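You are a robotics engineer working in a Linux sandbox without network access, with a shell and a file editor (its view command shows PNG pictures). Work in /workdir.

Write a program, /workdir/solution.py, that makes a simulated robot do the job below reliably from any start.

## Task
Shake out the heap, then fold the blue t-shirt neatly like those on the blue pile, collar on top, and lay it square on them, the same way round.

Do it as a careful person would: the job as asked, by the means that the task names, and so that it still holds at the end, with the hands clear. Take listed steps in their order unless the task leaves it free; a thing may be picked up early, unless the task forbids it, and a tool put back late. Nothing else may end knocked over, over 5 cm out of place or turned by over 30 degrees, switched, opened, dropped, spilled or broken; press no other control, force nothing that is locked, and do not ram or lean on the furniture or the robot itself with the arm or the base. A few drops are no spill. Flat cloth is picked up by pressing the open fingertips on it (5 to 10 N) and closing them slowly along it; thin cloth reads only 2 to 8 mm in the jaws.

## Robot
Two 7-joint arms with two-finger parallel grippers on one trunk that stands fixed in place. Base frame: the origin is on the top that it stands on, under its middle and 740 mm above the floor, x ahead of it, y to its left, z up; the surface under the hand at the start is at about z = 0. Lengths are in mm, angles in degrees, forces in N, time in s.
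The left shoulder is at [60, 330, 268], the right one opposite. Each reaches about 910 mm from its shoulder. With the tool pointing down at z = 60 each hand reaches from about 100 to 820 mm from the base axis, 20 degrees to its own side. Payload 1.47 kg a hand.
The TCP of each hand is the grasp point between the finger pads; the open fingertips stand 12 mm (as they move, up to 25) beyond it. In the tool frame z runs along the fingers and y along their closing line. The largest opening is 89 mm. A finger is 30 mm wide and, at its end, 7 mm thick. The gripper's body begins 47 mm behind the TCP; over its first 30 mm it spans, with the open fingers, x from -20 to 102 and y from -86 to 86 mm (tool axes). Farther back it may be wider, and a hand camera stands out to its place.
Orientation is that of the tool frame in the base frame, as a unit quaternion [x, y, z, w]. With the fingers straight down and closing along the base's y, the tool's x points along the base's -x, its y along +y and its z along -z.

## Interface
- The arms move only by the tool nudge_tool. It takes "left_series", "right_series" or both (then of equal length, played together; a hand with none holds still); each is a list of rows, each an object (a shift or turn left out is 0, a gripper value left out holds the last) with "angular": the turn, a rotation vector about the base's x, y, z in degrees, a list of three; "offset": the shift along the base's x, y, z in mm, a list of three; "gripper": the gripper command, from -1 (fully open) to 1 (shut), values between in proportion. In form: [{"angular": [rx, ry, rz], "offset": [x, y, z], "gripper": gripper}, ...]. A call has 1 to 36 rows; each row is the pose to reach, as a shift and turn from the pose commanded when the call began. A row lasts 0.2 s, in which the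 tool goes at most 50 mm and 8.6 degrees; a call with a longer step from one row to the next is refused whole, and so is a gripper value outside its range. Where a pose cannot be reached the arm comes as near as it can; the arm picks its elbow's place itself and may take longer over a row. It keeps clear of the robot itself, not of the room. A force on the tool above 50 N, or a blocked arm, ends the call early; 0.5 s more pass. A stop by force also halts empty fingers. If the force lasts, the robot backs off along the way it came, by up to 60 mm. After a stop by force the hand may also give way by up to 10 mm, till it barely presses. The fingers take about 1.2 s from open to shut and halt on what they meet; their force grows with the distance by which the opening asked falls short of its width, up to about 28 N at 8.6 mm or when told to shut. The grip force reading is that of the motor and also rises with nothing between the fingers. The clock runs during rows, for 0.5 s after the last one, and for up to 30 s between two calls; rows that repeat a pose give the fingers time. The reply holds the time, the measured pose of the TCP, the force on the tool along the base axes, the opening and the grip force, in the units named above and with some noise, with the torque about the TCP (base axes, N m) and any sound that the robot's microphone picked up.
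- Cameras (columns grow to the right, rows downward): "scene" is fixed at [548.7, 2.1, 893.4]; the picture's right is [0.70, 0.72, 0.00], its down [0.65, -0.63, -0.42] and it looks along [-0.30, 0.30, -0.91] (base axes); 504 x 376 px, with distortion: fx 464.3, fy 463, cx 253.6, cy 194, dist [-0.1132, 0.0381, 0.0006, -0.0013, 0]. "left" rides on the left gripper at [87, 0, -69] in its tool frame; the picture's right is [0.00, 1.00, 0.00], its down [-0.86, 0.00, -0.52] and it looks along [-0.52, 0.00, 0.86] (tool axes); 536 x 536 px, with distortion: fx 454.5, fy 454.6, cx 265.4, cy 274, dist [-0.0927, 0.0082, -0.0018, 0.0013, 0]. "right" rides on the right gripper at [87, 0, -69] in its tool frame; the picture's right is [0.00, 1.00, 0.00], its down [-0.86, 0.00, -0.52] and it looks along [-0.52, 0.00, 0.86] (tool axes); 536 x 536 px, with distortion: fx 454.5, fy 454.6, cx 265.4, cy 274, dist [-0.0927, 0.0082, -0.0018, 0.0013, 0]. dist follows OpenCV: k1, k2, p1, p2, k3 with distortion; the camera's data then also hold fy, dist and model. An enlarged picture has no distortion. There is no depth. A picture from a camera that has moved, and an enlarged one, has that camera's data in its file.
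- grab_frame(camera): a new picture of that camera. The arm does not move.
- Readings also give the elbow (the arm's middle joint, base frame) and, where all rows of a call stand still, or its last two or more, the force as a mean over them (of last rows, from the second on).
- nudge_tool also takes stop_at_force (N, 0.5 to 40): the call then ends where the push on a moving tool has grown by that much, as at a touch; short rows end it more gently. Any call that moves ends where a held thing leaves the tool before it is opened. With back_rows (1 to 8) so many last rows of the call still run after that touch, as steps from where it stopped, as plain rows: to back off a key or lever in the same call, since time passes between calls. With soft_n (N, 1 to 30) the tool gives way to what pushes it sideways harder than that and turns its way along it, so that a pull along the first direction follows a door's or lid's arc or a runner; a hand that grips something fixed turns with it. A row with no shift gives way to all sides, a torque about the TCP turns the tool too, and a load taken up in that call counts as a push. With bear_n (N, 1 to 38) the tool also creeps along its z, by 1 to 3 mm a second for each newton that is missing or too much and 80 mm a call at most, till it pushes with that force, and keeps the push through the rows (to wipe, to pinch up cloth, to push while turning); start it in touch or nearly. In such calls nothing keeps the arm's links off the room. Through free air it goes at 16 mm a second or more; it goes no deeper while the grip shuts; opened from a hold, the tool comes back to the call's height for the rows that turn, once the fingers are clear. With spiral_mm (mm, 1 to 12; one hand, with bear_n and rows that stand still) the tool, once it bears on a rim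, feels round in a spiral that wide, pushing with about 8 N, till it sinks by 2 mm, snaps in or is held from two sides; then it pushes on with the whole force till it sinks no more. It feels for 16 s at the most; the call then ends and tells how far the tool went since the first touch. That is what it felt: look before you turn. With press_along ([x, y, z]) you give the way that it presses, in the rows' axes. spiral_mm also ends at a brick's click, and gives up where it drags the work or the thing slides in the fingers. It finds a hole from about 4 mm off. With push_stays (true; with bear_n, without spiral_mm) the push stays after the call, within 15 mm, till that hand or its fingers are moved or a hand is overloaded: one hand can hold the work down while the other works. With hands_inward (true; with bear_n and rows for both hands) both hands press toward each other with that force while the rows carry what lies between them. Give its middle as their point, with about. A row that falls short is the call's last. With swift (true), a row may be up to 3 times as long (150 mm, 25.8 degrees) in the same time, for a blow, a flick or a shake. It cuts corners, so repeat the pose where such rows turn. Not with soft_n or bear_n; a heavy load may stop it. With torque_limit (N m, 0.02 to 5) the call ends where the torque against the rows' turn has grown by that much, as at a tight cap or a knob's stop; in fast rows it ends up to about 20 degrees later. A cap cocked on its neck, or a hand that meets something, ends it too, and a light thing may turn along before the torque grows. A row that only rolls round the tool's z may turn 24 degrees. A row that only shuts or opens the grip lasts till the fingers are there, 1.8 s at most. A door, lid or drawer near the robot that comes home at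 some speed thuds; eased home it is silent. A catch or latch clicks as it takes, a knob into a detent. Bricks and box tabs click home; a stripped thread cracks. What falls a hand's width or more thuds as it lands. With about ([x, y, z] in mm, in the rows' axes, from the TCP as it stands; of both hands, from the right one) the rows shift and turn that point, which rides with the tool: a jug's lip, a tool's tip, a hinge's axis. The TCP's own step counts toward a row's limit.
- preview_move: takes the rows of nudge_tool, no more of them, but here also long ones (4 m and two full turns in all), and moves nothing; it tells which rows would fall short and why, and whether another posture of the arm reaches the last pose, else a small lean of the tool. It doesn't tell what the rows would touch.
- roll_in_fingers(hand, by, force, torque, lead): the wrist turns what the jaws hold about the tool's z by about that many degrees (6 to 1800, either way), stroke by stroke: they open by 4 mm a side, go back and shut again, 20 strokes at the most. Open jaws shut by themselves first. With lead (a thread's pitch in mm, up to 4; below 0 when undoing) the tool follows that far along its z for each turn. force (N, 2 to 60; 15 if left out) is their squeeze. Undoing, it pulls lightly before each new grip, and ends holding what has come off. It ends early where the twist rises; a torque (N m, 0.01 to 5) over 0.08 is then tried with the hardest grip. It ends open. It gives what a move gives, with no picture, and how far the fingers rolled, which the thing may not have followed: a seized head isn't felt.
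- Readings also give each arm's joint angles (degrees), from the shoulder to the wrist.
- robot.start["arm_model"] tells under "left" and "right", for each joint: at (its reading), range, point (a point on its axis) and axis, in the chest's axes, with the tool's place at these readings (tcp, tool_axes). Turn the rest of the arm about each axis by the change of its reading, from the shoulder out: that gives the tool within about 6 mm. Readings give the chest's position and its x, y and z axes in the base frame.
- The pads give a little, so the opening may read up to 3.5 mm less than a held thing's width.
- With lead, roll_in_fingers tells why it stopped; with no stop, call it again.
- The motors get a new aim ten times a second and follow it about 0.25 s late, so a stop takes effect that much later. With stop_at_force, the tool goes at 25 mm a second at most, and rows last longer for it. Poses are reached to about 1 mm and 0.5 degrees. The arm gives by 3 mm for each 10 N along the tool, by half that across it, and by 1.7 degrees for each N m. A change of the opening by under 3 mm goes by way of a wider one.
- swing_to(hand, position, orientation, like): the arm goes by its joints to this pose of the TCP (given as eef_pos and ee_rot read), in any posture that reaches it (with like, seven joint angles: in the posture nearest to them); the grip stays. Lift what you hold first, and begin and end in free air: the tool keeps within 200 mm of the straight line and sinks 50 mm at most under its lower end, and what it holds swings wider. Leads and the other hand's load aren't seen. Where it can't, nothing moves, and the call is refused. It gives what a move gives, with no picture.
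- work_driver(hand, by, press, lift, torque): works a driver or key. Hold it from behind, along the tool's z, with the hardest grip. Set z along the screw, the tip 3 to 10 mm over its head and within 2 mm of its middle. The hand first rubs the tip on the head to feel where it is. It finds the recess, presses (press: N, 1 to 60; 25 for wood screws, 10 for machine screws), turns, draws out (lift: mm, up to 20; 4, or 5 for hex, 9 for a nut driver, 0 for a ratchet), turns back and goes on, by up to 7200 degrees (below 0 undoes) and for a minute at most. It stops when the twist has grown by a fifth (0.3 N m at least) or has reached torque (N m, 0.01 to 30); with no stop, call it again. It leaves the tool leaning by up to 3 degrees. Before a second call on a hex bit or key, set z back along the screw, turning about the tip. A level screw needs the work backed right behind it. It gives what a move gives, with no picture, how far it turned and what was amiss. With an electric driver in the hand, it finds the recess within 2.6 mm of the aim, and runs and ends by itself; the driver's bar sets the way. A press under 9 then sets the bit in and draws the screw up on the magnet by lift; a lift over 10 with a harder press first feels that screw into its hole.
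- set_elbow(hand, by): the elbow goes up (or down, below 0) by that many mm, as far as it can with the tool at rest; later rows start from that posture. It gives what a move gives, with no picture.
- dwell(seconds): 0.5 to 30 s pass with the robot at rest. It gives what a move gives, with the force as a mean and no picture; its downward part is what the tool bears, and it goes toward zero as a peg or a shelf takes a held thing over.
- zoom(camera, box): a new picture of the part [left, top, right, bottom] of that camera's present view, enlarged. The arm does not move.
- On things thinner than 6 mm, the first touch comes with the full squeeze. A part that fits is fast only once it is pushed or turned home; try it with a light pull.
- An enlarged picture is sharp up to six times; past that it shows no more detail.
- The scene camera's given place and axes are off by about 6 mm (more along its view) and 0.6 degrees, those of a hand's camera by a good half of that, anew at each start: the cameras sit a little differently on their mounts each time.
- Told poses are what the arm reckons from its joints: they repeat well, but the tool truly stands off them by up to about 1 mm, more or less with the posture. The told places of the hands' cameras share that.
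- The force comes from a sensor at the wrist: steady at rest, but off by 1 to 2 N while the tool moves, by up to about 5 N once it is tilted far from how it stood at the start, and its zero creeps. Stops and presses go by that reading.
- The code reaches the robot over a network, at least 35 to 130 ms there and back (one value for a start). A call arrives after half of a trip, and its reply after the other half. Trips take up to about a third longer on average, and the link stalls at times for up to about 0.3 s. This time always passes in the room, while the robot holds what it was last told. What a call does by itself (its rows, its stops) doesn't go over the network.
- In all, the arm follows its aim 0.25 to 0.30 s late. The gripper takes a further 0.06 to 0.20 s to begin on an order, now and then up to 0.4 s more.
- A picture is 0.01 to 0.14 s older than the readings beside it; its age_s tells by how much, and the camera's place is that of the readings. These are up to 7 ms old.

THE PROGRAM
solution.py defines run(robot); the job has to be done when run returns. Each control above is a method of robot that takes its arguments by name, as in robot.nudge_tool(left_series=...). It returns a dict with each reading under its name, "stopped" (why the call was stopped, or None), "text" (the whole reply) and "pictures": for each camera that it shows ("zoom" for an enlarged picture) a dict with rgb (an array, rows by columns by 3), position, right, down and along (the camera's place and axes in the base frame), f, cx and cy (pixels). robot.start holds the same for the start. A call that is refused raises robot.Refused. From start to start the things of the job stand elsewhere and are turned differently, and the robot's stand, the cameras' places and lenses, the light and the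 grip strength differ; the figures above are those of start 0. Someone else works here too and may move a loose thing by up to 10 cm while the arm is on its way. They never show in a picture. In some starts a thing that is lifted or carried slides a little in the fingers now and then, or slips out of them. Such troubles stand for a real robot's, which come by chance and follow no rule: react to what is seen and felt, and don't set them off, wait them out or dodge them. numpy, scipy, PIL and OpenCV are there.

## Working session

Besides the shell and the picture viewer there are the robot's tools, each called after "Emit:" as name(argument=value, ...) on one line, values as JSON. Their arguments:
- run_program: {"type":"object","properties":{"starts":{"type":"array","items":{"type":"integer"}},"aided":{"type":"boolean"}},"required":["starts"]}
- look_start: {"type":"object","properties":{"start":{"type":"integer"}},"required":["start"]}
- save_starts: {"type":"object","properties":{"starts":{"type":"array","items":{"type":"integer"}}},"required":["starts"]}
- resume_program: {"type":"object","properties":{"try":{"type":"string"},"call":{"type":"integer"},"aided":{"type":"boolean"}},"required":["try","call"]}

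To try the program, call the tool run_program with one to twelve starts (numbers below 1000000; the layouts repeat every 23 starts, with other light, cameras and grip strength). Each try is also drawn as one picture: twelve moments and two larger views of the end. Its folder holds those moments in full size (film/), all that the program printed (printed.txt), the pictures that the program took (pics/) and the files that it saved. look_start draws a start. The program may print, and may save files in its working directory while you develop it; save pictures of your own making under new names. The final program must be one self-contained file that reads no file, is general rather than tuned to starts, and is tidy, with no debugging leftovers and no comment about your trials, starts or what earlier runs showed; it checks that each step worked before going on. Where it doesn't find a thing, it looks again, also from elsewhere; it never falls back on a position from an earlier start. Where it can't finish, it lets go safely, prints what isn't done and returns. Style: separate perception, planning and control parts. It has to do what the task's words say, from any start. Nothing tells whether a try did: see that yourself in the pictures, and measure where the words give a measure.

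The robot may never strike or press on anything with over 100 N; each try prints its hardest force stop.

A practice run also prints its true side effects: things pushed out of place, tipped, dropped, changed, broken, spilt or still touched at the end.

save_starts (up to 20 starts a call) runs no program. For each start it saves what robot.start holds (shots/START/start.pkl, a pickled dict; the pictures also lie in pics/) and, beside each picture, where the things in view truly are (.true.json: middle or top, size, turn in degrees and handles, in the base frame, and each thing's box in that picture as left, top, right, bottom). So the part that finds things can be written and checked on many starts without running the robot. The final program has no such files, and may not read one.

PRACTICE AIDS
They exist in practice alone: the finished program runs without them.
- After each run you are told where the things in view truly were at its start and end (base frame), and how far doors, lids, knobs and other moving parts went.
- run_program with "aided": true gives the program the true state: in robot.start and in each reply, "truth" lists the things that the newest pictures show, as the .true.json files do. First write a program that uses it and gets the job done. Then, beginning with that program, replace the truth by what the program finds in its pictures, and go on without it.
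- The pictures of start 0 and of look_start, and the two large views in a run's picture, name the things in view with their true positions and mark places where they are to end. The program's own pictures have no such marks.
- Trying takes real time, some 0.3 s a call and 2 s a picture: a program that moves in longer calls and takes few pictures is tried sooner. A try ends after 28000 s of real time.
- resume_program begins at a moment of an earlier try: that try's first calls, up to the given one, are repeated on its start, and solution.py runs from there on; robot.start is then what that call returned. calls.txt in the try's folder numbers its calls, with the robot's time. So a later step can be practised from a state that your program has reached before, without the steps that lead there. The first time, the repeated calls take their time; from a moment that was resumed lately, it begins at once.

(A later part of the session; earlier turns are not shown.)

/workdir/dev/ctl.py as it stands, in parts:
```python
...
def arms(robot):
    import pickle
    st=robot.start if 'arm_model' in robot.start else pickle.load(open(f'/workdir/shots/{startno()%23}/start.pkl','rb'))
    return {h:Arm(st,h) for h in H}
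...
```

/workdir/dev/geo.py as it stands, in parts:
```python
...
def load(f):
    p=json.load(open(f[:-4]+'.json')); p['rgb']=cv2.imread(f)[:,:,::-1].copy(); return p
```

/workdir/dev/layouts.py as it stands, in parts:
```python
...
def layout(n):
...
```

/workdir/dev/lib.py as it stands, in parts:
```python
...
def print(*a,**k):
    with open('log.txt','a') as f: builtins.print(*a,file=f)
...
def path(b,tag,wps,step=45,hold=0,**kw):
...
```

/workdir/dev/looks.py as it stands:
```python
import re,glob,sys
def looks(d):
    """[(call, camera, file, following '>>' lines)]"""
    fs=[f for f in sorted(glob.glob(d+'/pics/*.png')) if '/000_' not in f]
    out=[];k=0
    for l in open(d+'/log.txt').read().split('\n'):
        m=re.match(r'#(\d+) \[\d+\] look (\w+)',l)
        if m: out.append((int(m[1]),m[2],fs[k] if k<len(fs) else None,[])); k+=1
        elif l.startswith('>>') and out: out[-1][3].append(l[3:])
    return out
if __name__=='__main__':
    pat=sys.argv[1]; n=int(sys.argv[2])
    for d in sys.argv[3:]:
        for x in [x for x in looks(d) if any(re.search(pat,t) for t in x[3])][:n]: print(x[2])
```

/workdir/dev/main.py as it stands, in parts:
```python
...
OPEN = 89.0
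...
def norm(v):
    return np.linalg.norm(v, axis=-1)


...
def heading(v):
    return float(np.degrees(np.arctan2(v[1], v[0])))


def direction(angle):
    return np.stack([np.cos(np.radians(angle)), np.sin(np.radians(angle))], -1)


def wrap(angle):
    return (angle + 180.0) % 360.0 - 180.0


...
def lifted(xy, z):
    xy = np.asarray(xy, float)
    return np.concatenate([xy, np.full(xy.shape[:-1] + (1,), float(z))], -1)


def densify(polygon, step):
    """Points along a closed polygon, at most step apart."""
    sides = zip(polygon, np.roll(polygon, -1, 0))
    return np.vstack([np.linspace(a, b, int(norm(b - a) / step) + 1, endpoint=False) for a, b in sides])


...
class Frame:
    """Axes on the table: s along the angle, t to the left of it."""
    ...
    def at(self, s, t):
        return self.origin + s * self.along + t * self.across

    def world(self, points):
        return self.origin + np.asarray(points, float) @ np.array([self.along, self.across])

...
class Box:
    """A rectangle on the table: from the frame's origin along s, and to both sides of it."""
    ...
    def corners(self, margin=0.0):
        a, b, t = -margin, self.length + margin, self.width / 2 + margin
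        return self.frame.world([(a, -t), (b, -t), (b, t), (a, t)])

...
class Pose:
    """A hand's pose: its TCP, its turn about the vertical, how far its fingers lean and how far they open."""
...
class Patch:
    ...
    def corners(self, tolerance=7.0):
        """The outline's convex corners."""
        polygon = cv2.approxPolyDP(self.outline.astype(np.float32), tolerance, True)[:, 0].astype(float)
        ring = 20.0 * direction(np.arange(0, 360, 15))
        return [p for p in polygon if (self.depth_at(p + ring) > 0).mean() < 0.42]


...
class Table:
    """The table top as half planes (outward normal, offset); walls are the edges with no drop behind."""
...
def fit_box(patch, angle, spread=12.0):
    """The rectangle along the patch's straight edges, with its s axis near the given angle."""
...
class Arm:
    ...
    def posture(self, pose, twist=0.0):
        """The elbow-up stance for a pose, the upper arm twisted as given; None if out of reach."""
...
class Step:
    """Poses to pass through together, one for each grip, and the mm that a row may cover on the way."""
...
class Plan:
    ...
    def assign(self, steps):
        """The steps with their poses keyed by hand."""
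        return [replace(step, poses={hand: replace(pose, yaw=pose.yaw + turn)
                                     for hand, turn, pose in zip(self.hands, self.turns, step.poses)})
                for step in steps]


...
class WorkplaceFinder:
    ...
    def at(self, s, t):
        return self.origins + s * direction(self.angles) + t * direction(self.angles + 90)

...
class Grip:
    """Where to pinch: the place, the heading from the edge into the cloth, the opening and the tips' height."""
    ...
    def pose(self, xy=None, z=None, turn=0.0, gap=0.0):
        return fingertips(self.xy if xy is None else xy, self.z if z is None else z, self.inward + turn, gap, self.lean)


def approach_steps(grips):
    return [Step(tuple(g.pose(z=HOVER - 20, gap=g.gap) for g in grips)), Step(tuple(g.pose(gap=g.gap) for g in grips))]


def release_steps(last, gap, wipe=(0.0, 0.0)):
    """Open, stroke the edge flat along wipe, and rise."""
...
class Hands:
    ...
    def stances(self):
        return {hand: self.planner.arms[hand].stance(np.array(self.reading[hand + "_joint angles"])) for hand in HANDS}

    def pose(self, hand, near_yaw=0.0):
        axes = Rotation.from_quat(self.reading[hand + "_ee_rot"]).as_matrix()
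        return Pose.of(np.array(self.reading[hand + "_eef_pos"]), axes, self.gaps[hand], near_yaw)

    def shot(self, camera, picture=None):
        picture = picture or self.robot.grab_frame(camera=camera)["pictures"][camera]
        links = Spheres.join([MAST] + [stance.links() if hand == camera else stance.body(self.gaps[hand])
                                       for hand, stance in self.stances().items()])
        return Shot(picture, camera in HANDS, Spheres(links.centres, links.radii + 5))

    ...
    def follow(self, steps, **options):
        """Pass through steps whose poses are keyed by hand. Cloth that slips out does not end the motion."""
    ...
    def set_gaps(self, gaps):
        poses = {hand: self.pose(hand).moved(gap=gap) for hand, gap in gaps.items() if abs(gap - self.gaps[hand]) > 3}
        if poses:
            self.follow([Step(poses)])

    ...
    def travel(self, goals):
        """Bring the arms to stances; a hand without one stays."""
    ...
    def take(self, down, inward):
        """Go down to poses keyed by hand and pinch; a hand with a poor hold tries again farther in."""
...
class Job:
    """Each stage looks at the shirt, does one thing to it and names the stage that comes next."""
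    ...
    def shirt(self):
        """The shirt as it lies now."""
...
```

Emit:
run_program(starts=[2323,2324,2325,2327,2328,2329,2330,2331,2332,2334,2340,2342], aided=true)

```text
start 2323: the program ran to its end; ended at 188 s after 132 calls; force stops 0; side effects: none; picture: runs/024_start2323/film.png
truly, at the start (base frame, mm): blue t-shirt middle [545.0, 201.0, 36.0], its own corners (two of the hem, then the upper outer ends) [[483.0, 250.0, 2.0], [547.0, 214.0, 2.0], [526.0, 99.0, 1.0], [553.0, 300.0, 1.0]], the middle of its top edge [603.0, 140.0, 5.0], 19% lying open; folded blue t-shirt middle [307.0, 450.0, 31.0], turned -130.0 degrees; folded blue t-shirt middle [320.0, 446.0, 10.0], turned -133.0 degrees
truly, at the end (base frame, mm): blue t-shirt middle [545.0, 201.0, 36.0], its own corners (two of the hem, then the upper outer ends) [[483.0, 250.0, 2.0], [547.0, 214.0, 2.0], [526.0, 99.0, 1.0], [553.0, 300.0, 1.0]], the middle of its top edge [603.0, 140.0, 5.0], 19% lying open; folded blue t-shirt middle [307.0, 450.0, 31.0], turned -130.0 degrees; folded blue t-shirt middle [320.0, 446.0, 10.0], turned -133.0 degrees

start 2324: the program ran to its end; ended at 183 s after 131 calls; force stops 0; side effects: none; picture: runs/024_start2324/film.png
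truly, at the start (base frame, mm): blue t-shirt middle [487.0, 148.0, 36.0], its own corners (two of the hem, then the upper outer ends) [[427.0, 199.0, 2.0], [489.0, 161.0, 2.0], [464.0, 47.0, 1.0], [498.0, 247.0, 1.0]], the middle of its top edge [542.0, 86.0, 5.0], 19% lying open; folded blue t-shirt middle [359.0, 472.0, 31.0], turned -127.0 degrees; folded blue t-shirt middle [374.0, 471.0, 10.0], turned -130.0 degrees
truly, at the end (base frame, mm): blue t-shirt middle [487.0, 148.0, 36.0], its own corners (two of the hem, then the upper outer ends) [[427.0, 199.0, 2.0], [489.0, 161.0, 2.0], [464.0, 47.0, 1.0], [498.0, 247.0, 1.0]], the middle of its top edge [542.0, 86.0, 5.0], 19% lying open; folded blue t-shirt middle [359.0, 472.0, 31.0], turned -127.0 degrees; folded blue t-shirt middle [374.0, 471.0, 10.0], turned -130.0 degrees

start 2325: the program ran to its end; ended at 319 s after 160 calls; force stops 0; side effects: none; picture: runs/024_start2325/film.png
truly, at the start (base frame, mm): blue t-shirt middle [531.0, 228.0, 36.0], its own corners (two of the hem, then the upper outer ends) [[475.0, 283.0, 2.0], [534.0, 240.0, 2.0], [501.0, 129.0, 1.0], [550.0, 325.0, 1.0]], the middle of its top edge [582.0, 161.0, 5.0], 19% lying open; folded blue t-shirt middle [404.0, 491.0, 31.0], turned -135.0 degrees; folded blue t-shirt middle [413.0, 486.0, 10.0], turned -137.0 degrees
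truly, at the end (base frame, mm): blue t-shirt middle [480.0, 26.0, 6.0], its own corners (two of the hem, then the upper outer ends) [[444.0, 277.0, 4.0], [233.0, 36.0, 9.0], [385.0, -188.0, 4.0], [686.0, 143.0, 11.0]], the middle of its top edge [485.0, 28.0, 2.0], 70% lying open; folded blue t-shirt middle [404.0, 491.0, 31.0], turned -135.0 degrees; folded blue t-shirt middle [413.0, 486.0, 10.0], turned -137.0 degrees

start 2327: the program ran to its end; ended at 199 s after 132 calls; force stops 0; side effects: none; picture: runs/024_start2327/film.png
truly, at the start (base frame, mm): blue t-shirt middle [592.0, 285.0, 36.0], its own corners (two of the hem, then the upper outer ends) [[526.0, 329.0, 2.0], [592.0, 298.0, 2.0], [580.0, 181.0, 1.0], [592.0, 384.0, 1.0]], the middle of its top edge [654.0, 229.0, 5.0], 20% lying open; folded blue t-shirt middle [416.0, 526.0, 31.0], turned -128.0 degrees; folded blue t-shirt middle [430.0, 525.0, 10.0], turned -131.0 degrees
truly, at the end (base frame, mm): blue t-shirt middle [592.0, 285.0, 36.0], its own corners (two of the hem, then the upper outer ends) [[526.0, 329.0, 2.0], [592.0, 298.0, 2.0], [580.0, 181.0, 1.0], [592.0, 384.0, 1.0]], the middle of its top edge [654.0, 229.0, 5.0], 20% lying open; folded blue t-shirt middle [416.0, 526.0, 31.0], turned -128.0 degrees; folded blue t-shirt middle [430.0, 525.0, 10.0], turned -131.0 degrees

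start 2328: the program ran to its end; ended at 233 s after 121 calls; force stops 0; side effects: none; picture: runs/024_start2328/film.png
truly, at the start (base frame, mm): blue t-shirt middle [413.0, 454.0, 36.0], its own corners (two of the hem, then the upper outer ends) [[335.0, 468.0, 2.0], [408.0, 466.0, 2.0], [444.0, 355.0, 1.0], [373.0, 545.0, 1.0]], the middle of its top edge [492.0, 427.0, 5.0], 20% lying open; folded blue t-shirt middle [114.0, 545.0, 31.0], turned -79.0 degrees; folded blue t-shirt middle [125.0, 557.0, 10.0], turned -82.0 degrees
truly, at the end (base frame, mm): blue t-shirt middle [130.0, 540.0, 58.0], its own corners (two of the hem, then the upper outer ends) [[200.0, 625.0, 43.0], [240.0, 498.0, 42.0], [247.0, 474.0, 14.0], [112.0, 516.0, 56.0]], the middle of its top edge [221.0, 556.0, 43.0], 26% lying open; folded blue t-shirt middle [114.0, 545.0, 31.0], turned -79.0 degrees; folded blue t-shirt middle [125.0, 557.0, 10.0], turned -82.0 degrees

start 2329: the program ran to its end; ended at 325 s after 163 calls; force stops 0; side effects: none; picture: runs/024_start2329/film.png
truly, at the start (base frame, mm): blue t-shirt middle [457.0, 147.0, 36.0], its own corners (two of the hem, then the upper outer ends) [[404.0, 206.0, 2.0], [461.0, 160.0, 2.0], [421.0, 50.0, 1.0], [482.0, 244.0, 1.0]], the middle of its top edge [503.0, 78.0, 5.0], 19% lying open; folded blue t-shirt middle [359.0, 484.0, 31.0], turned -138.0 degrees; folded blue t-shirt middle [367.0, 478.0, 10.0], turned -140.0 degrees
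truly, at the end (base frame, mm): blue t-shirt middle [517.0, 90.0, 5.0], its own corners (two of the hem, then the upper outer ends) [[444.0, 334.0, 5.0], [264.0, 67.0, 12.0], [434.0, -142.0, 1.0], [719.0, 250.0, 10.0]], the middle of its top edge [514.0, 92.0, 2.0], 72% lying open

start 2330: the program ran to its end; ended at 185 s after 100 calls; force stops 0; side effects: none; picture: runs/024_start2330/film.png
truly, at the start (base frame, mm): blue t-shirt middle [483.0, 157.0, 36.0], its own corners (two of the hem, then the upper outer ends) [[411.0, 189.0, 2.0], [481.0, 170.0, 2.0], [489.0, 53.0, 1.0], [466.0, 255.0, 1.0]], the middle of its top edge [554.0, 112.0, 5.0], 19% lying open; folded blue t-shirt middle [325.0, 446.0, 31.0], turned -137.0 degrees; folded blue t-shirt middle [333.0, 439.0, 10.0], turned -139.0 degrees
truly, at the end (base frame, mm): blue t-shirt middle [329.0, 445.0, 59.0], its own corners (two of the hem, then the upper outer ends) [[401.0, 425.0, 46.0], [347.0, 399.0, 43.0], [367.0, 431.0, 46.0], [375.0, 389.0, 43.0]], the middle of its top edge [391.0, 340.0, 30.0], 27% lying open; folded blue t-shirt middle [325.0, 446.0, 31.0], turned -137.0 degrees; folded blue t-shirt middle [333.0, 439.0, 10.0], turned -139.0 degrees

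start 2331: the program ran to its end; ended at 300 s after 143 calls; force stops 0; side effects: none; picture: runs/024_start2331/film.png
truly, at the start (base frame, mm): blue t-shirt middle [472.0, 147.0, 36.0], its own corners (two of the hem, then the upper outer ends) [[415.0, 202.0, 2.0], [475.0, 160.0, 2.0], [444.0, 47.0, 1.0], [489.0, 245.0, 1.0]], the middle of its top edge [524.0, 82.0, 5.0], 20% lying open; folded blue t-shirt middle [289.0, 431.0, 31.0], turned -135.0 degrees; folded blue t-shirt middle [298.0, 426.0, 10.0], turned -137.0 degrees
truly, at the end (base frame, mm): blue t-shirt middle [449.0, 80.0, 9.0], its own corners (two of the hem, then the upper outer ends) [[330.0, 285.0, 2.0], [235.0, 3.0, 13.0], [472.0, -171.0, 1.0], [492.0, 275.0, 1.0]], the middle of its top edge [468.0, 74.0, 2.0], 63% lying open; folded blue t-shirt middle [289.0, 431.0, 31.0], turned -135.0 degrees; folded blue t-shirt middle [298.0, 426.0, 10.0], turned -137.0 degrees

start 2332: the program ran to its end; ended at 221 s after 117 calls; force stops 0; side effects: none; picture: runs/024_start2332/film.png
truly, at the start (base frame, mm): blue t-shirt middle [601.0, 273.0, 36.0], its own corners (two of the hem, then the upper outer ends) [[550.0, 333.0, 2.0], [605.0, 286.0, 2.0], [562.0, 177.0, 1.0], [628.0, 369.0, 1.0]], the middle of its top edge [646.0, 203.0, 5.0], 19% lying open; folded blue t-shirt middle [369.0, 480.0, 31.0], turned -142.0 degrees; folded blue t-shirt middle [373.0, 470.0, 10.0], turned -145.0 degrees
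truly, at the end (base frame, mm): blue t-shirt middle [383.0, 470.0, 57.0], its own corners (two of the hem, then the upper outer ends) [[459.0, 402.0, 40.0], [382.0, 332.0, 28.0], [419.0, 434.0, 64.0], [508.0, 453.0, 26.0]], the middle of its top edge [412.0, 399.0, 55.0], 26% lying open; folded blue t-shirt middle [369.0, 480.0, 31.0], turned -142.0 degrees; folded blue t-shirt middle [373.0, 470.0, 10.0], turned -145.0 degrees

start 2334: the program ran to its end; ended at 199 s after 116 calls; force stops 0; side effects: none; picture: runs/024_start2334/film.png
truly, at the start (base frame, mm): blue t-shirt middle [589.0, 242.0, 36.0], its own corners (two of the hem, then the upper outer ends) [[522.0, 285.0, 2.0], [589.0, 255.0, 2.0], [580.0, 139.0, 1.0], [587.0, 342.0, 1.0]], the middle of its top edge [652.0, 187.0, 5.0], 19% lying open; folded blue t-shirt middle [414.0, 518.0, 31.0], turned -127.0 degrees; folded blue t-shirt middle [430.0, 518.0, 10.0], turned -129.0 degrees
truly, at the end (base frame, mm): blue t-shirt middle [422.0, 509.0, 56.0], its own corners (two of the hem, then the upper outer ends) [[532.0, 486.0, 52.0], [482.0, 416.0, 44.0], [476.0, 519.0, 58.0], [420.0, 447.0, 63.0]], the middle of its top edge [503.0, 436.0, 41.0], 25% lying open; folded blue t-shirt middle [414.0, 518.0, 31.0], turned -127.0 degrees; folded blue t-shirt middle [430.0, 518.0, 10.0], turned -129.0 degrees

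start 2340: the program ran to its end; ended at 198 s after 112 calls; force stops 0; side effects: none; picture: runs/024_start2340/film.png
truly, at the start (base frame, mm): blue t-shirt middle [652.0, 343.0, 36.0], its own corners (two of the hem, then the upper outer ends) [[621.0, 416.0, 2.0], [659.0, 354.0, 2.0], [586.0, 263.0, 1.0], [707.0, 427.0, 1.0]], the middle of its top edge [673.0, 263.0, 5.0], 20% lying open; folded blue t-shirt middle [497.0, 608.0, 31.0], turned -150.0 degrees; folded blue t-shirt middle [504.0, 601.0, 10.0], turned -152.0 degrees
truly, at the end (base frame, mm): blue t-shirt middle [492.0, 616.0, 58.0], its own corners (two of the hem, then the upper outer ends) [[544.0, 566.0, 57.0], [461.0, 493.0, 49.0], [533.0, 612.0, 60.0], [522.0, 570.0, 64.0]], the middle of its top edge [545.0, 535.0, 44.0], 27% lying open; folded blue t-shirt middle [497.0, 608.0, 31.0], turned -150.0 degrees; folded blue t-shirt middle [504.0, 601.0, 10.0], turned -152.0 degrees

start 2342: the program ran to its end; ended at 204 s after 114 calls; force stops 0; side effects: none; picture: runs/024_start2342/film.png
truly, at the start (base frame, mm): blue t-shirt middle [615.0, 284.0, 36.0], its own corners (two of the hem, then the upper outer ends) [[577.0, 353.0, 2.0], [621.0, 295.0, 2.0], [557.0, 198.0, 1.0], [661.0, 372.0, 1.0]], the middle of its top edge [644.0, 205.0, 5.0], 20% lying open; folded blue t-shirt middle [487.0, 592.0, 31.0], turned -131.0 degrees; folded blue t-shirt middle [500.0, 588.0, 10.0], turned -134.0 degrees
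truly, at the end (base frame, mm): blue t-shirt middle [498.0, 595.0, 60.0], its own corners (two of the hem, then the upper outer ends) [[571.0, 587.0, 47.0], [537.0, 501.0, 43.0], [536.0, 598.0, 61.0], [534.0, 568.0, 67.0]], the middle of its top edge [558.0, 554.0, 46.0], 26% lying open; folded blue t-shirt middle [487.0, 592.0, 31.0], turned -131.0 degrees; folded blue t-shirt middle [500.0, 588.0, 10.0], turned -134.0 degrees
```

```bash
cd /workdir/runs; for d in 024_start23{23,24,25,27,29,31}; do echo == $d; grep '^>>' $d/log.txt | grep -v '  plan\|^>> table' | cut -c1-150 | uniq -c | head -16; done
```

```text
== 024_start2323
      1 >> Setback: the pile could not be measured
      9 >> Setback: the pile is not in sight
      1 >> Not done: the shirt does not lie neatly folded on the pile.
== 024_start2324
      1 >> Setback: the pile could not be measured
      6 >> Setback: the pile is not in sight
      1 >> Setback: the arms have no free way to the next step
      2 >> Setback: the pile is not in sight
      1 >> Not done: the shirt does not lie neatly folded on the pile.
== 024_start2325
      1 >> pile [405. 495.] 135.2 218 178 31
      1 >> places 0 [([223.0, 255.0], np.float64(322.5), 26), ([586.0, -5.0], np.float64(157.5), 10), ([203.0, 257.0], np.float64(315.0), -22), ([522.0, -0.0]
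      1 >> spread: area 28 hem None print True
      1 >> pinch {'left': 2.8, 'right': 3.7}
      1 >> spread: area 98 hem 309 print True
      1 >> pinch {'left': 2.8, 'right': 2.8}
      1 >> spread: area 103 hem 312 print True
      1 >> pinch {'left': 2.8, 'right': 1.6}
      1 >> pinch {'right': 3.2}
      1 >> spread: area 102 hem 305 print True
      1 >> pinch {'left': 2.8, 'right': 2.3}
      1 >> spread: area 102 hem 314 print True
      1 >> pinch {'left': 3.2, 'right': 3.7}
      1 >> spread: area 103 hem 311 print True
      1 >> pinch {'left': 2.8, 'right': 2.3}
      1 >> spread: area 103 hem 313 print True
== 024_start2327
      1 >> Setback: the pile could not be measured
      9 >> Setback: the pile is not in sight
      1 >> Not done: the shirt does not lie neatly folded on the pile.
== 024_start2329
      1 >> pile [359. 484.] 132.4 217 178 37
      1 >> places 0 [([243.0, 295.0], np.float64(322.5), 23), ([586.0, -25.0], np.float64(157.5), 15), ([203.0, 257.0], np.float64(315.0), -22), ([522.0, -0.0
      1 >> spread: area 28 hem None print True
      1 >> pinch {'left': 2.0, 'right': 3.3}
      1 >> pinch {'left': 3.3}
      1 >> spread: area 94 hem 308 print True
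      1 >> pinch {'left': 3.3, 'right': 3.3}
      1 >> spread: area 99 hem 310 print True
      1 >> pinch {'left': 2.9, 'right': 3.5}
      1 >> spread: area 108 hem 317 print True
      1 >> pinch {'left': 2.9, 'right': 3.3}
      1 >> spread: area 108 hem 318 print True
      1 >> pinch {'left': 1.5, 'right': 2.9}
      1 >> pinch {'left': 3.3}
      1 >> spread: area 109 hem 315 print True
      1 >> pinch {'left': 2.9, 'right': 2.9}
== 024_start2331
      1 >> pile [287. 437.] 135.3 218 178 30
      1 >> places 0 [([203.0, 195.0], np.float64(322.5), 18), ([203.0, 257.0], np.float64(315.0), -22), ([522.0, -0.0], np.float64(180.0), -25)] [0.0, 0.0]
      1 >> spread: area 28 hem None print True
      1 >> pinch {'left': 2.8, 'right': 3.7}
      1 >> spread: area 98 hem 305 print True
      1 >> pinch {'left': 3.2, 'right': 2.3}
      1 >> spread: area 104 hem 315 print True
      1 >> pinch {'left': 3.2, 'right': 3.2}
      1 >> spread: area 104 hem 314 print True
      1 >> pinch {'left': 3.7, 'right': 3.2}
      1 >> spread: area 104 hem 318 print True
      1 >> pinch {'left': 2.3, 'right': 3.2}
      1 >> spread: area 104 hem 313 print True
      1 >> pinch {'left': 3.7, 'right': 3.2}
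      1 >> spread: area 105 hem 316 print True
      1 >> pinch {'left': 2.8}
```

```bash
cd /workdir/runs; for d in 024_start23{28,30,32,34,40,42}; do echo == $d; grep '^>>' $d/log.txt | grep -v '^>> table\|pinch\|cuff\|grips\|side:' | sed 's/Frame(.*//; s/np.float64//g' | cut -c1-150 | awk '/  plan/{printf "%s", " ["$NF"]"; next}{printf "\n%s",$0}'; echo; done
```

```text
== 024_start2328

>> pile [111. 544.] -168.3 218 178 32
>> places 0 [([139.0, -309.0], (7.5), 67), ([621.0, -211.0], (187.5), 31), ([223.0, -237.0], (45.0), 14)] [0.41, 0.15]
>> places 226 [([159.0, 289.0], (352.5), 65), ([601.0, -231.0], (187.5), 35), ([223.0, -237.0], (45.0), 14)] [0.0, 0.0]
>> spread: area 28 hem None print True [-999] [-999] [-999] [-999] [135]
>> spread: area 44 hem None print True [30]
>> spread: area 98 hem 310 print True [18]
>> spread: area 145 hem 307 print False
>>   flat? length 440 misfit 2.9 sleeves [1.08 0.63]  [35] [46]
>> half: strip 445 192 out 10 [(60, 99, 104), (130, 102, 100), (200, 96, 96), (300, 92, 93), (400, 84, 90)] [-26] [2] [25]
>> pile [110. 544.] -168.8 217 178 32
>> transfer: bundle 225 207 out 2  [5]
>> inspect: box 242 185 -1.5 s -29.0 -3.0 t -9.0 25.0 emblem 0
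== 024_start2330

>> pile [325. 449.] 134.1 217 178 29
>> places 0 [([243.0, 295.0], (322.5), 23), ([566.0, -45.0], (157.5), -4), ([203.0, 217.0], (315.0), 10)] [0.0, 0.0]
>> spread: area 27 hem None print True [27]
>> spread: area 95 hem 305 print True [7]
>> spread: area 142 hem 299 print False
>>   flat? length 431 misfit 1.2 sleeves [0.21 1.11]  [19] [4]
>> half: strip 432 174 out 11 [(60, 98, 89), (130, 91, 88), (200, 85, 86), (300, 86, 85), (400, 81, 78)] [-26] [-6] [-2]
>> pile [324. 450.] 133.4 217 178 29
>> transfer: bundle 224 187 out 2  [48]
>> inspect: box 226 183 2.0 s -19.0 -4.0 t -8.0 5.0 emblem [84. 15.]
== 024_start2332

>> pile [369. 485.] 128.1 219 179 31
>> places 0 [([243.0, 295.0], (322.5), 23), ([586.0, -25.0], (157.5), 13), ([223.0, 237.0], (315.0), 14)] [0.0, 0.0]
>> spread: area 28 hem None print True [-999] [-999] [-999] [-999] [146]
>> spread: area 48 hem None print True [28]
>> spread: area 98 hem 302 print True [20]
>> spread: area 141 hem 321 print False
>>   flat? length 433 misfit 3.2 sleeves [0.67 0.86]  [18] [18]
>> half: strip 438 199 out 8 [(60, 102, 104), (130, 101, 101), (200, 101, 99), (300, 95, 93), (400, 86, 84)] [-26] [-4] [1]
>> pile [369. 486.] 128.1 218 179 31
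>> transfer: bundle 224 208 out 7  [90]
>> inspect: box 224 194 3.0 s -14.0 -3.0 t -24.0 13.0 emblem [114.  17.]
== 024_start2334

>> pile [412. 520.] 143.4 218 178 32
>> places 0 [([207.0, 271.0], (330.0), 27), ([615.0, 102.0], (165.0), 16), ([223.0, 237.0], (315.0), 14)] [0.03, 0.0]
>> spread: area 28 hem None print True [-999] [-999] [-999] [-999] [121]
>> spread: area 45 hem None print True [32]
>> spread: area 101 hem 314 print True [18]
>> spread: area 141 hem 327 print False
>>   flat? length 426 misfit 1.8 sleeves [1.   1.03]  [22] [20]
>> half: strip 438 171 out 13 [(60, 92, 90), (130, 87, 88), (200, 85, 85), (300, 81, 84), (400, 75, 76)] [-28] [1] [12]
>> pile [412. 520.] 143.5 218 178 32
>> transfer: bundle 216 183 out 3  [116]
>> inspect: box 229 182 -1.0 s -18.0 -3.0 t 3.0 13.0 emblem [95.  9.]
== 024_start2340

>> pile [497. 610.] 121.0 217 178 37
>> places 239 [([207.0, 331.0], (330.0), 48), ([641.0, 191.0], (172.5), 27), ([223.0, 237.0], (315.0), 14)] [0.0, 0.0]
>> spread: area 28 hem None print True [-999] [-999] [-999] [-999] [128]
>> spread: area 53 hem None print True [-999] [34]
>> spread: area 104 hem 309 print True [19]
>> spread: area 143 hem 309 print False
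>>   flat? length 429 misfit 1.9 sleeves [0.42 1.1 ]  [25] [22]
>> half: strip 438 185 out 9 [(60, 102, 96), (130, 96, 95), (200, 91, 93), (300, 85, 90), (400, 78, 85)] [-28] [1] [9]
>> pile [497. 610.] 121.0 217 178 37
>> transfer: bundle 227 194 out 6  [110]
>> inspect: box 214 198 2.0 s -3.0 -1.0 t -2.0 26.0 emblem [108.   6.]
== 024_start2342

>> pile [489. 596.] 139.0 218 179 33
>> places 143 [([207.0, 331.0], (330.0), 48), ([641.0, 191.0], (172.5), 27), ([223.0, 237.0], (315.0), 14)] [0.0, 0.0]
>> spread: area 28 hem None print True [-999] [-999] [-999] [-999] [141]
>> spread: area 48 hem None print True [-999] [46]
>> spread: area 99 hem 312 print True [18]
>> spread: area 141 hem 316 print False
>>   flat? length 436 misfit 3.2 sleeves [0.6  0.94]  [26] [26]
>> half: strip 438 187 out 13 [(60, 106, 98), (130, 98, 94), (200, 93, 94), (300, 92, 91), (400, 86, 87)] [-27] [2] [19]
>> pile [490. 595.] 139.1 218 179 33
>> transfer: bundle 225 203 out 4  [75]
>> inspect: box 234 197 9.5 s -28.0 -4.0 t -16.0 14.0 emblem [108.  -6.]
```

```bash
cd /workdir; python3 - <<'EOF'
import sys; sys.path.insert(0,'dev')
from looks import looks
import cv2,numpy as np,geo,re
rows=[]
for s in (2328,2330,2332,2334,2340,2342):
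    L=looks(f'runs/024_start{s}'); r=[]
    for pat,half in(('flat',300),('half:',260),('transfer:',170),('inspect',170)):
        x=[x for x in L if any(pat in t for t in x[3])][-1]; p=geo.load(x[2]); im=p['rgb']
        hsv=cv2.cvtColor(im,cv2.COLOR_RGB2HSV); m=((hsv[...,0]>90)&(hsv[...,0]<115)&(hsv[...,1]>90)).astype(np.uint8)
        n,lab,st,c=cv2.connectedComponentsWithStats(m); i=1+np.argmax(st[1:,4]); cx,cy=st[i,0]+st[i,2]/2,st[i,1]+st[i,3]/2; h=int(max(st[i,2:4])/2+12)
        r.append(cv2.resize(cv2.getRectSubPix(im,(2*h,2*h),(cx,cy)),(320,320),interpolation=cv2.INTER_CUBIC)[:,:,::-1])
    rows.append(np.vstack(r))
cv2.imwrite('view/a.png',np.hstack(rows))
EOF
for s in 2323 2324 2327; do sed -n 16,20p runs/024_start$s/log.txt | cut -c1-300; done; for s in 2328 2330 2332 2334 2340 2342; do grep '   T' runs/024_start$s/log.txt | tail -2 | sed "s/'own_corners.*'lies/'lies/" | cut -c1-220; done
```

```text
#12 [28] t=17.6 swing   l[272, 438, 376] g88.9 F1 r[390, 30, 300] g88.9 F0 l dq0 [-26, -75, 0, 151, 0, 72, 0] 
#13 [29] look left
#14 [30] t=19.0 nudge 3  l[369, 375, 375] g88.9 F1 r[391, 30, 300] g88.9 F1 
#15 [31] look left
>> Setback: the pile could not be measured
#12 [27] t=17.0 swing   l[324, 458, 375] g88.9 F0 r[389, 39, 308] g88.9 F0 l dq0 [-25, -62, 0, 149, 0, 62, 0] 
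#13 [28] look left
#14 [30] t=19.3 nudge 3  l[419, 394, 375] g88.9 F0 r[389, 39, 308] g88.9 F0 
#15 [32] look left
>> Setback: the pile could not be measured
#12 [29] t=18.3 swing   l[388, 507, 375] g88.7 F1 r[460, 42, 344] g88.7 F0 l dq1 [-27, -44, 0, 141, 0, 51, 0] 
#13 [30] look left
#14 [33] t=20.8 nudge 3  l[485, 446, 375] g88.7 F1 r[460, 42, 344] g88.7 F1 
#15 [34] look left
>> Setback: the pile could not be measured
   T {'centre': [324.0, -128.0, 13.0], 'corners': [[190.0, -169.0, 4.0], [297.0, -267.0, 3.0], [454.0, -126.0, 16.0], [308.0, -5.0, 13.0]], 'top_z': 39.0, 'lies_open': 0.29, 'neck': [261.0, -201.0, 2.0]}
   T {'centre': [130.0, 540.0, 58.0], 'corners': [[12.0, 603.0, 73.0], [80.0, 464.0, 59.0], [249.0, 459.0, 8.0], [178.0, 650.0, 43.0]], 'top_z': 95.0, 'lies_open': 0.26, 'neck': [221.0, 556.0, 43.0]}
   T {'centre': [319.0, 95.0, 14.0], 'corners': [[308.0, 228.0, 4.0], [184.0, 107.0, 5.0], [329.0, -37.0, 25.0], [444.0, 92.0, 12.0]], 'top_z': 41.0, 'lies_open': 0.27, 'neck': [228.0, 170.0, 2.0]}
   T {'centre': [329.0, 445.0, 59.0], 'corners': [[314.0, 565.0, 57.0], [197.0, 451.0, 57.0], [351.0, 302.0, 42.0], [465.0, 427.0, 29.0]], 'top_z': 85.0, 'lies_open': 0.27, 'neck': [391.0, 340.0, 30.0]}
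   T {'centre': [335.0, 121.0, 13.0], 'corners': [[306.0, 260.0, 10.0], [192.0, 153.0, 13.0], [328.0, -11.0, 11.0], [468.0, 126.0, 16.0]], 'top_z': 36.0, 'lies_open': 0.29, 'neck': [260.0, 192.0, 3.0]}
   T {'centre': [383.0, 470.0, 57.0], 'corners': [[373.0, 577.0, 52.0], [264.0, 479.0, 50.0], [382.0, 332.0, 28.0], [522.0, 477.0, 22.0]], 'top_z': 95.0, 'lies_open': 0.26, 'neck': [412.0, 399.0, 55.0]}
   T {'centre': [332.0, 123.0, 14.0], 'corners': [[331.0, 250.0, 10.0], [207.0, 112.0, 13.0], [338.0, -2.0, 18.0], [455.0, 124.0, 16.0]], 'top_z': 51.0, 'lies_open': 0.25, 'neck': [255.0, 192.0, 2.0]}
   T {'centre': [422.0, 509.0, 56.0], 'corners': [[403.0, 630.0, 64.0], [296.0, 502.0, 64.0], [452.0, 378.0, 47.0], [555.0, 517.0, 53.0]], 'top_z': 81.0, 'lies_open': 0.25, 'neck': [503.0, 436.0, 41.0]}
   T {'centre': [333.0, 123.0, 14.0], 'corners': [[328.0, 255.0, 11.0], [203.0, 123.0, 6.0], [334.0, -7.0, 28.0], [454.0, 129.0, 33.0]], 'top_z': 41.0, 'lies_open': 0.27, 'neck': [249.0, 198.0, 2.0]}
   T {'centre': [492.0, 616.0, 58.0], 'corners': [[373.0, 645.0, 56.0], [478.0, 479.0, 54.0], [608.0, 573.0, 53.0], [524.0, 735.0, 77.0]], 'top_z': 89.0, 'lies_open': 0.27, 'neck': [545.0, 535.0, 44.0]}
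   T {'centre': [330.0, 124.0, 13.0], 'corners': [[199.0, 152.0, 23.0], [319.0, -8.0, 25.0], [455.0, 115.0, 22.0], [345.0, 258.0, 2.0]], 'top_z': 44.0, 'lies_open': 0.28, 'neck': [250.0, 204.0, 2.0]}
   T {'centre': [498.0, 595.0, 60.0], 'corners': [[469.0, 718.0, 53.0], [379.0, 566.0, 49.0], [557.0, 482.0, 51.0], [613.0, 603.0, 59.0]], 'top_z': 99.0, 'lies_open': 0.26, 'neck': [558.0, 554.0, 46.0]}
```

View /workdir/view/a.png

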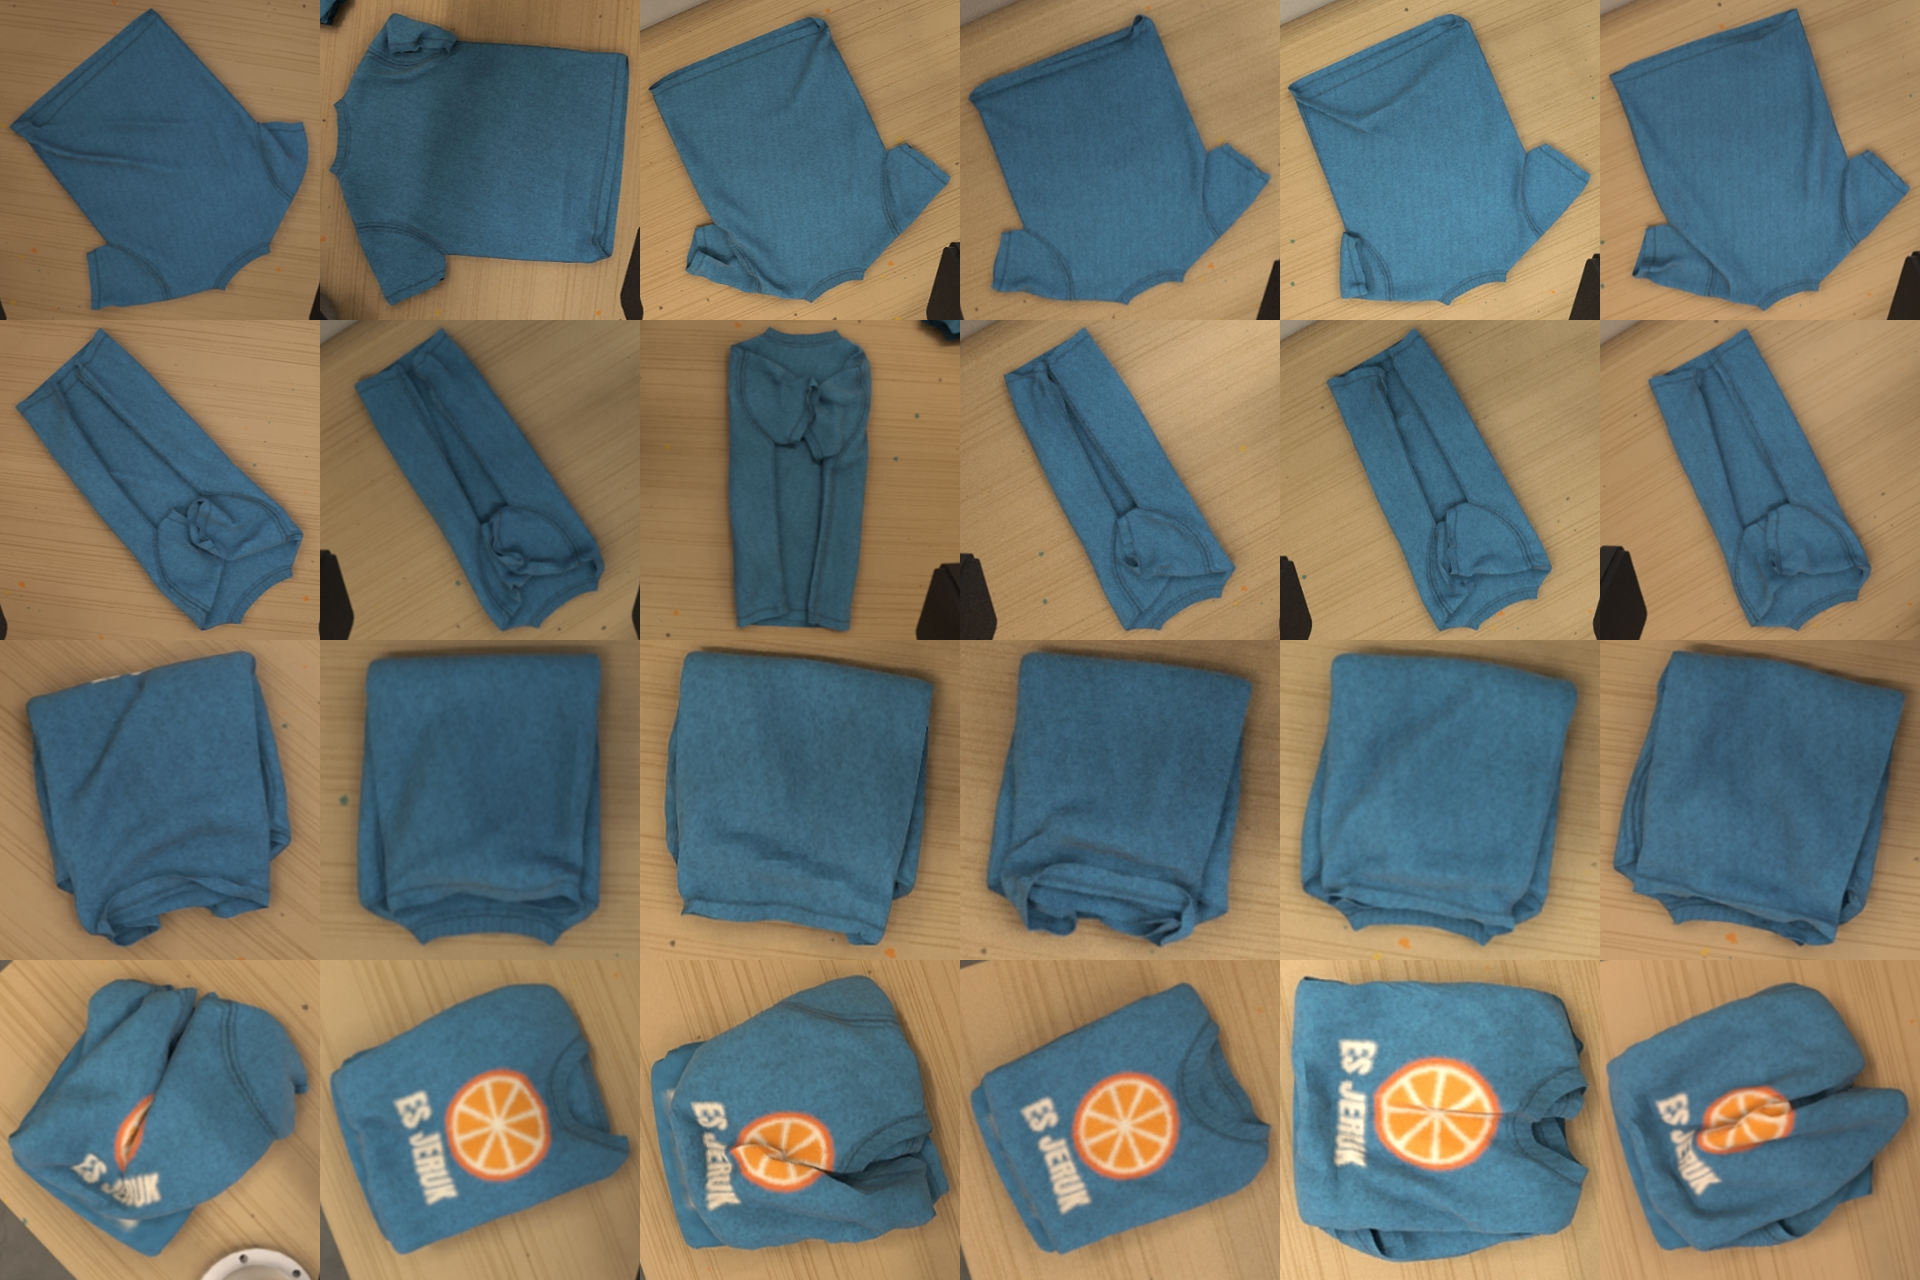

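```bash
cd /workdir/dev; python3 - <<'EOF'
from layouts import *
st,pl,pile,heap=layout(0); A=pl.arms['right']; print(A.upper_arm,A.forearm,A.wrist_aside,A.wrist_behind,A.shoulder)
for n in range(23):
    st,pl,pile,heap=layout(n); sh=pl.arms['right'].shoulder[:2]; sl=pl.arms['left'].shoulder[:2]
    c=pile.frame.world([(15,-70),(15,70),(205,-70),(205,70)])
    print(n,round(pile.frame.angle%360),'R collar',norm(c[:2]-sh).round(),'fold',norm(c[2:]-sh).round(),'L',norm(c-sl).round())
EOF
cd ..; grep -n -A32 '^>> half' runs/024_start2332/log.txt | grep -v '   T' | cut -c1-170; grep -c . runs/024_start2332/calls.txt; ls runs/024_start2332/film runs/024_start2342/film
```

```text
297.7210943147965 351.2194897781158 76.00598649127201 246.80986612671825 [  60.1 -329.8  268. ]
0 140 R collar [855. 720.] fold [922. 799.] L [381. 273. 321. 181.]
1 143 R collar [903. 766.] fold [954. 824.] L [439. 333. 368. 230.]
2 135 R collar [927. 792.] fold [994. 870.] L [482. 363. 428. 289.]
3 35 R collar [528. 463.] fold [693. 644.] L [843. 703. 876. 743.]
4 142 R collar [976. 838.] fold [1023.  892.] L [510. 395. 448. 310.]
5 191 R collar [971. 839.] fold [927. 788.] L [329. 228. 271. 131.]
6 132 R collar [893. 763.] fold [976. 859.] L [434. 312. 395. 255.]
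7 133 R collar [846. 716.] fold [929. 813.] L [392. 277. 343. 203.]
8 135 R collar [821. 691.] fold [904. 788.] L [354. 246. 303. 164.]
9 128 R collar [886. 760.] fold [978. 865.] L [438. 313. 407. 267.]
10 136 R collar [879. 746.] fold [949. 827.] L [428. 315. 371. 231.]
11 143 R collar [970. 831.] fold [1014.  882.] L [507. 394. 439. 302.]
12 135 R collar [817. 687.] fold [899. 783.] L [358. 251. 303. 163.]
13 138 R collar [913. 779.] fold [982. 859.] L [432. 312. 387. 247.]
14 127 R collar [872. 748.] fold [970. 861.] L [413. 287. 389. 251.]
15 131 R collar [824. 696.] fold [913. 800.] L [377. 264. 329. 189.]
16 138 R collar [891. 757.] fold [958. 835.] L [424. 310. 370. 230.]
17 120 R collar [1045.  925.] fold [1148. 1040.] L [592. 453. 599. 463.]
18 127 R collar [820. 699.] fold [923. 816.] L [367. 247. 335. 197.]
19 139 R collar [1063.  925.] fold [1113.  982.] L [599. 475. 550. 411.]
20 126 R collar [804. 683.] fold [907. 802.] L [365. 248. 327. 188.]
21 140 R collar [880. 744.] fold [940. 815.] L [420. 312. 354. 216.]
22 138 R collar [944. 809.] fold [1009.  884.] L [468. 347. 423. 283.]
120:>> half: strip 438 199 out 8 [(60, 102, 104), (130, 101, 101), (200, 101, 99), (300, 95, 93), (400, 86, 84)]
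121->>   plan ('left', 'right') (180, 180) -26
122->>   plan ('left', 'right') (180, 180) -4
123->>   plan ('left', 'right') (180, 180) 1
124->>   grips [array([432.,  74.]), array([430., -74.])]
125-#86 [501] t=163.0 nudge 1  l[129, -63, 239] g33.9 F0 r[406, 0, 475] g33.9 F0 
126-#87 [503] t=165.0 swing   l[282, 143, 239] g33.9 F1 r[406, 0, 475] g33.9 F1 l dq0 [40, -36, 0, 147, 0, 69, -2] 
127-#88 [505] t=167.2 swing   l[282, 143, 239] g33.9 F1 r[499, -148, 168] g33.9 F1 r dq4 [24, -1, -3, 132, 7, 38, -31] 
128-#89 [507] t=169.8 swing   l[610, -35, 168] g33.9 F0 r[499, -149, 169] g33.9 F1 l dq2 [30, 45, -2, 61, 13, 77, 71] 
129-#90 [508] look left
130-#91 [509] look right
131-#92 [515] t=172.5 nudge 4  l[611, -36, 32] g33.9 F1 r[499, -148, 30] g33.9 F1 
132-#93 [530] t=174.9 nudge 9 ['bear_n'] l[611, -38, 28] g3.1 F6 r[501, -146, 27] g1.8 F5 
133->> pinch {'left': 3.1, 'right': 1.8}
134-#94 [539] t=176.2 nudge 3  l[611, -38, 28] g3.1 F6 r[499, -149, 53] g33.6 F0 
135-#95 [546] t=177.2 nudge 1  l[611, -38, 28] g3.1 F6 r[494, -144, 30] g33.6 F0 
136-#96 [565] t=179.7 nudge 9 ['bear_n'] l[611, -38, 28] g3.1 F6 r[497, -143, 27] g3.8 F6 
137->> pinch {'right': 3.8}
138-#97 [594] t=183.9 nudge 18  l[324, 236, 43] g2.8 F1 r[217, 119, 43] g3.8 F1 
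139-#98 [607] t=186.8 nudge 7  l[310, 250, 163] g19.9 F0 r[201, 135, 164] g19.9 F0 
140-#99 [608] t=188.7 swing   l[333, 467, 376] g19.9 F0 r[201, 135, 164] g19.9 F1 l dq1 [-25, -59, 0, 148, 0, 60, 0] 
141-#100 [609] t=190.5 nudge 1  l[334, 467, 376] g88.9 F0 r[201, 135, 164] g19.9 F0 
142-#101 [611] look left
144->> pile [369. 486.] 128.1 218 179 31
145-#102 [612] t=192.3 swing   l[334, 467, 375] g88.9 F0 r[367, -73, 240] g19.9 F1 r dq1 [39, -13, 0, 129, 0, 64, 35] 
146-#103 [614] t=194.6 swing   l[293, 150, 375] g88.9 F1 r[366, -72, 239] g19.9 F0 l dq1 [36, -62, 0, 149, 0, 62, 0] 
147-#104 [615] look left
148->> transfer: bundle 224 208 out 7 Frame(origin=array([247.96914682, 209.82707259]), angle=np.float64(-44.17584660939542))
149->>   plan ('left',) (180,) 90
150-#105 [617] t=196.5 nudge 1  l[294, 151, 376] g44.4 F1 r[366, -72, 239] g19.9 F0 
151-#106 [618] t=199.2 swing   l[399, 62, 167] g44.4 F0 r[366, -72, 239] g19.9 F1 l dq0 [38, -2, 0, 130, 0, 52, 83] 
152-#107 [620] t=200.5 swing   l[399, 62, 167] g44.4 F0 r[282, -143, 240] g19.9 F0 r dq1 [38, -36, 1, 147, 0, 69, 35] 
117
runs/024_start2332/film:
00_0s.png
01_14s.png
02_27s.png
03_44s.png
04_69s.png
05_87s.png
06_101s.png
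07_120s.png
08_143s.png
09_170s.png
10_190s.png
11_221s.png

runs/024_start2342/film:
00_0s.png
01_13s.png
02_24s.png
03_44s.png
04_65s.png
05_76s.png
06_97s.png
07_111s.png
08_132s.png
09_158s.png
10_176s.png
11_204s.png
```

```bash
cd /workdir/dev; cat > exp.py <<'EOF'
from main import *
import main,re,glob
def job_from(robot,src,log):
    """A Job as it stood in an earlier try."""
    T=open(f'/workdir/runs/{src}/log.txt').read()
    J=Job(robot)
    E=eval(re.findall(r'>> table (\[.*\])',T)[-1]); E=[(direction(a),o) for a,o in E]
    J.planner.table=Table(E,[e for e in E if abs(wrap(heading(e[0])+45))<5] or [E[0]])
    x,y,a,l,w,h=map(float,re.findall(r'>> pile \[\s*(\S+)\s+(\S+)\] (\S+) (\S+) (\S+) (\S+)',T)[0])
    J.pile=Box(Frame(np.array([x,y])-l/2*direction(a),a),l,w,h+8)
    m=re.findall(r'>> side: .*array\(\[\s*(\S+)\s*,\s*(\S+?)\s*\]\), angle=np.float64\((\S+)\)\)',T)[-1]
    J.frame=Frame(np.array([float(m[0]),float(m[1])]),float(m[2])); J.shakes=J.flings=1
    J.region=densify(Box(J.frame,225,190).corners(50),50)
    return J
def watch(J,xy,frm,z=230,lean=42,dist=330):
    """Put the right hand where its camera looks at xy from the heading frm."""
    p=Pose(lifted(np.array(xy)+dist*direction(frm),z),frm+180,OPEN,lean*direction(frm+180))
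    s=J.planner.arms['right'].posture(p)
    if s is None: print('no watch'); return
    J.hands.set_gaps({'right':OPEN}); J.hands.travel({'right':s})
EOF
cat > variant.py <<'EOF'
import sys,os
class Stop(BaseException): pass
def apply(m,run,start,log):
    import exp,pickle; exp.print=m.print
    def go(robot):
        if 'arm_model' not in robot.start:
            robot.start=dict(robot.start); s0=pickle.load(open(f'/workdir/shots/{start%23}/start.pkl','rb'))
            log('keys',list(robot.start),list(robot.start['pictures']))
            robot.start['arm_model']=s0['arm_model']; robot.start['pictures']=s0['pictures']
        import e1; e1.print=m.print; e1.go(exp.job_from(robot,e1.SRC,log))
    m.run=go
EOF
cat > e1.py <<'EOF'
from exp import *
SRC='024_start2332'
def go(J):
    patch=J.shirt(); b=fit_box(patch,J.frame.angle); H=J.hands; L=b.length
    grip=Grip(b.frame.at(L-14,0),b.frame.angle+180,gap=44.0,z=9.0)
    f=b.frame
    up=[Step((grip.pose(f.at(L-29,0),99),),least_rows=4),Step((grip.pose(f.at(L-120,0),L+30),),least_rows=6)]
    down=[Step((grip.pose(f.at(s,0),z),),25) for s,z in((L-140,L+5),(L-50,50),(L-14,16))]
    rel=release_steps(down[-1],35.0)
    plan=J.planner.plan(approach_steps([grip])+up+down+rel,H.stances(),[('left',)]); print(plan.margin)
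    watch(J,f.at(110,0),-100)
    H.set_gaps({'left':44}); H.travel({'left':plan.stances[0]})
    H.take(plan.assign(approach_steps([grip]))[1].poses,{'left':grip.inward})
    for s in up+down:
        H.follow(plan.assign([s])); H.shot('right')
        if s is up[-1]: H.shot('left'); H.shot('scene')
    H.follow(plan.assign(rel)); H.shot('right'); H.shot('scene')
EOF
```

```text
(no output)
```

Emit:
resume_program(try="runs/024_start2332", call=104, aided=true)

```text
start 2332: the program ran to its end; ended at 195 s after 0 calls; force stops 0; side effects: none; picture: runs/025_start2332/film.png
truly, at the start (base frame, mm): blue t-shirt middle [601.0, 273.0, 36.0], its own corners (two of the hem, then the upper outer ends) [[550.0, 333.0, 2.0], [605.0, 286.0, 2.0], [562.0, 177.0, 1.0], [628.0, 369.0, 1.0]], the middle of its top edge [646.0, 203.0, 5.0], 19% lying open; folded blue t-shirt middle [369.0, 480.0, 31.0], turned -142.0 degrees; folded blue t-shirt middle [373.0, 470.0, 10.0], turned -145.0 degrees
truly, at the end (base frame, mm): blue t-shirt middle [335.0, 121.0, 13.0], its own corners (two of the hem, then the upper outer ends) [[270.0, 220.0, 5.0], [229.0, 164.0, 9.0], [324.0, 157.0, 20.0], [336.0, 109.0, 10.0]], the middle of its top edge [260.0, 192.0, 3.0], 29% lying open
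 line 1093, in __init__
    self.planner = ArmPlanner(robot.start)
                   ~~~~~~~~~~^^^^^^^^^^^^^
  File "/workdir/dev/main.py", line 601, in __init__
    self.cameras = {hand: start["pictures"][hand] for hand in HANDS}
                          ~~~~~~~~~~~~~~~~~^^^^^^
KeyError: 'right'
```

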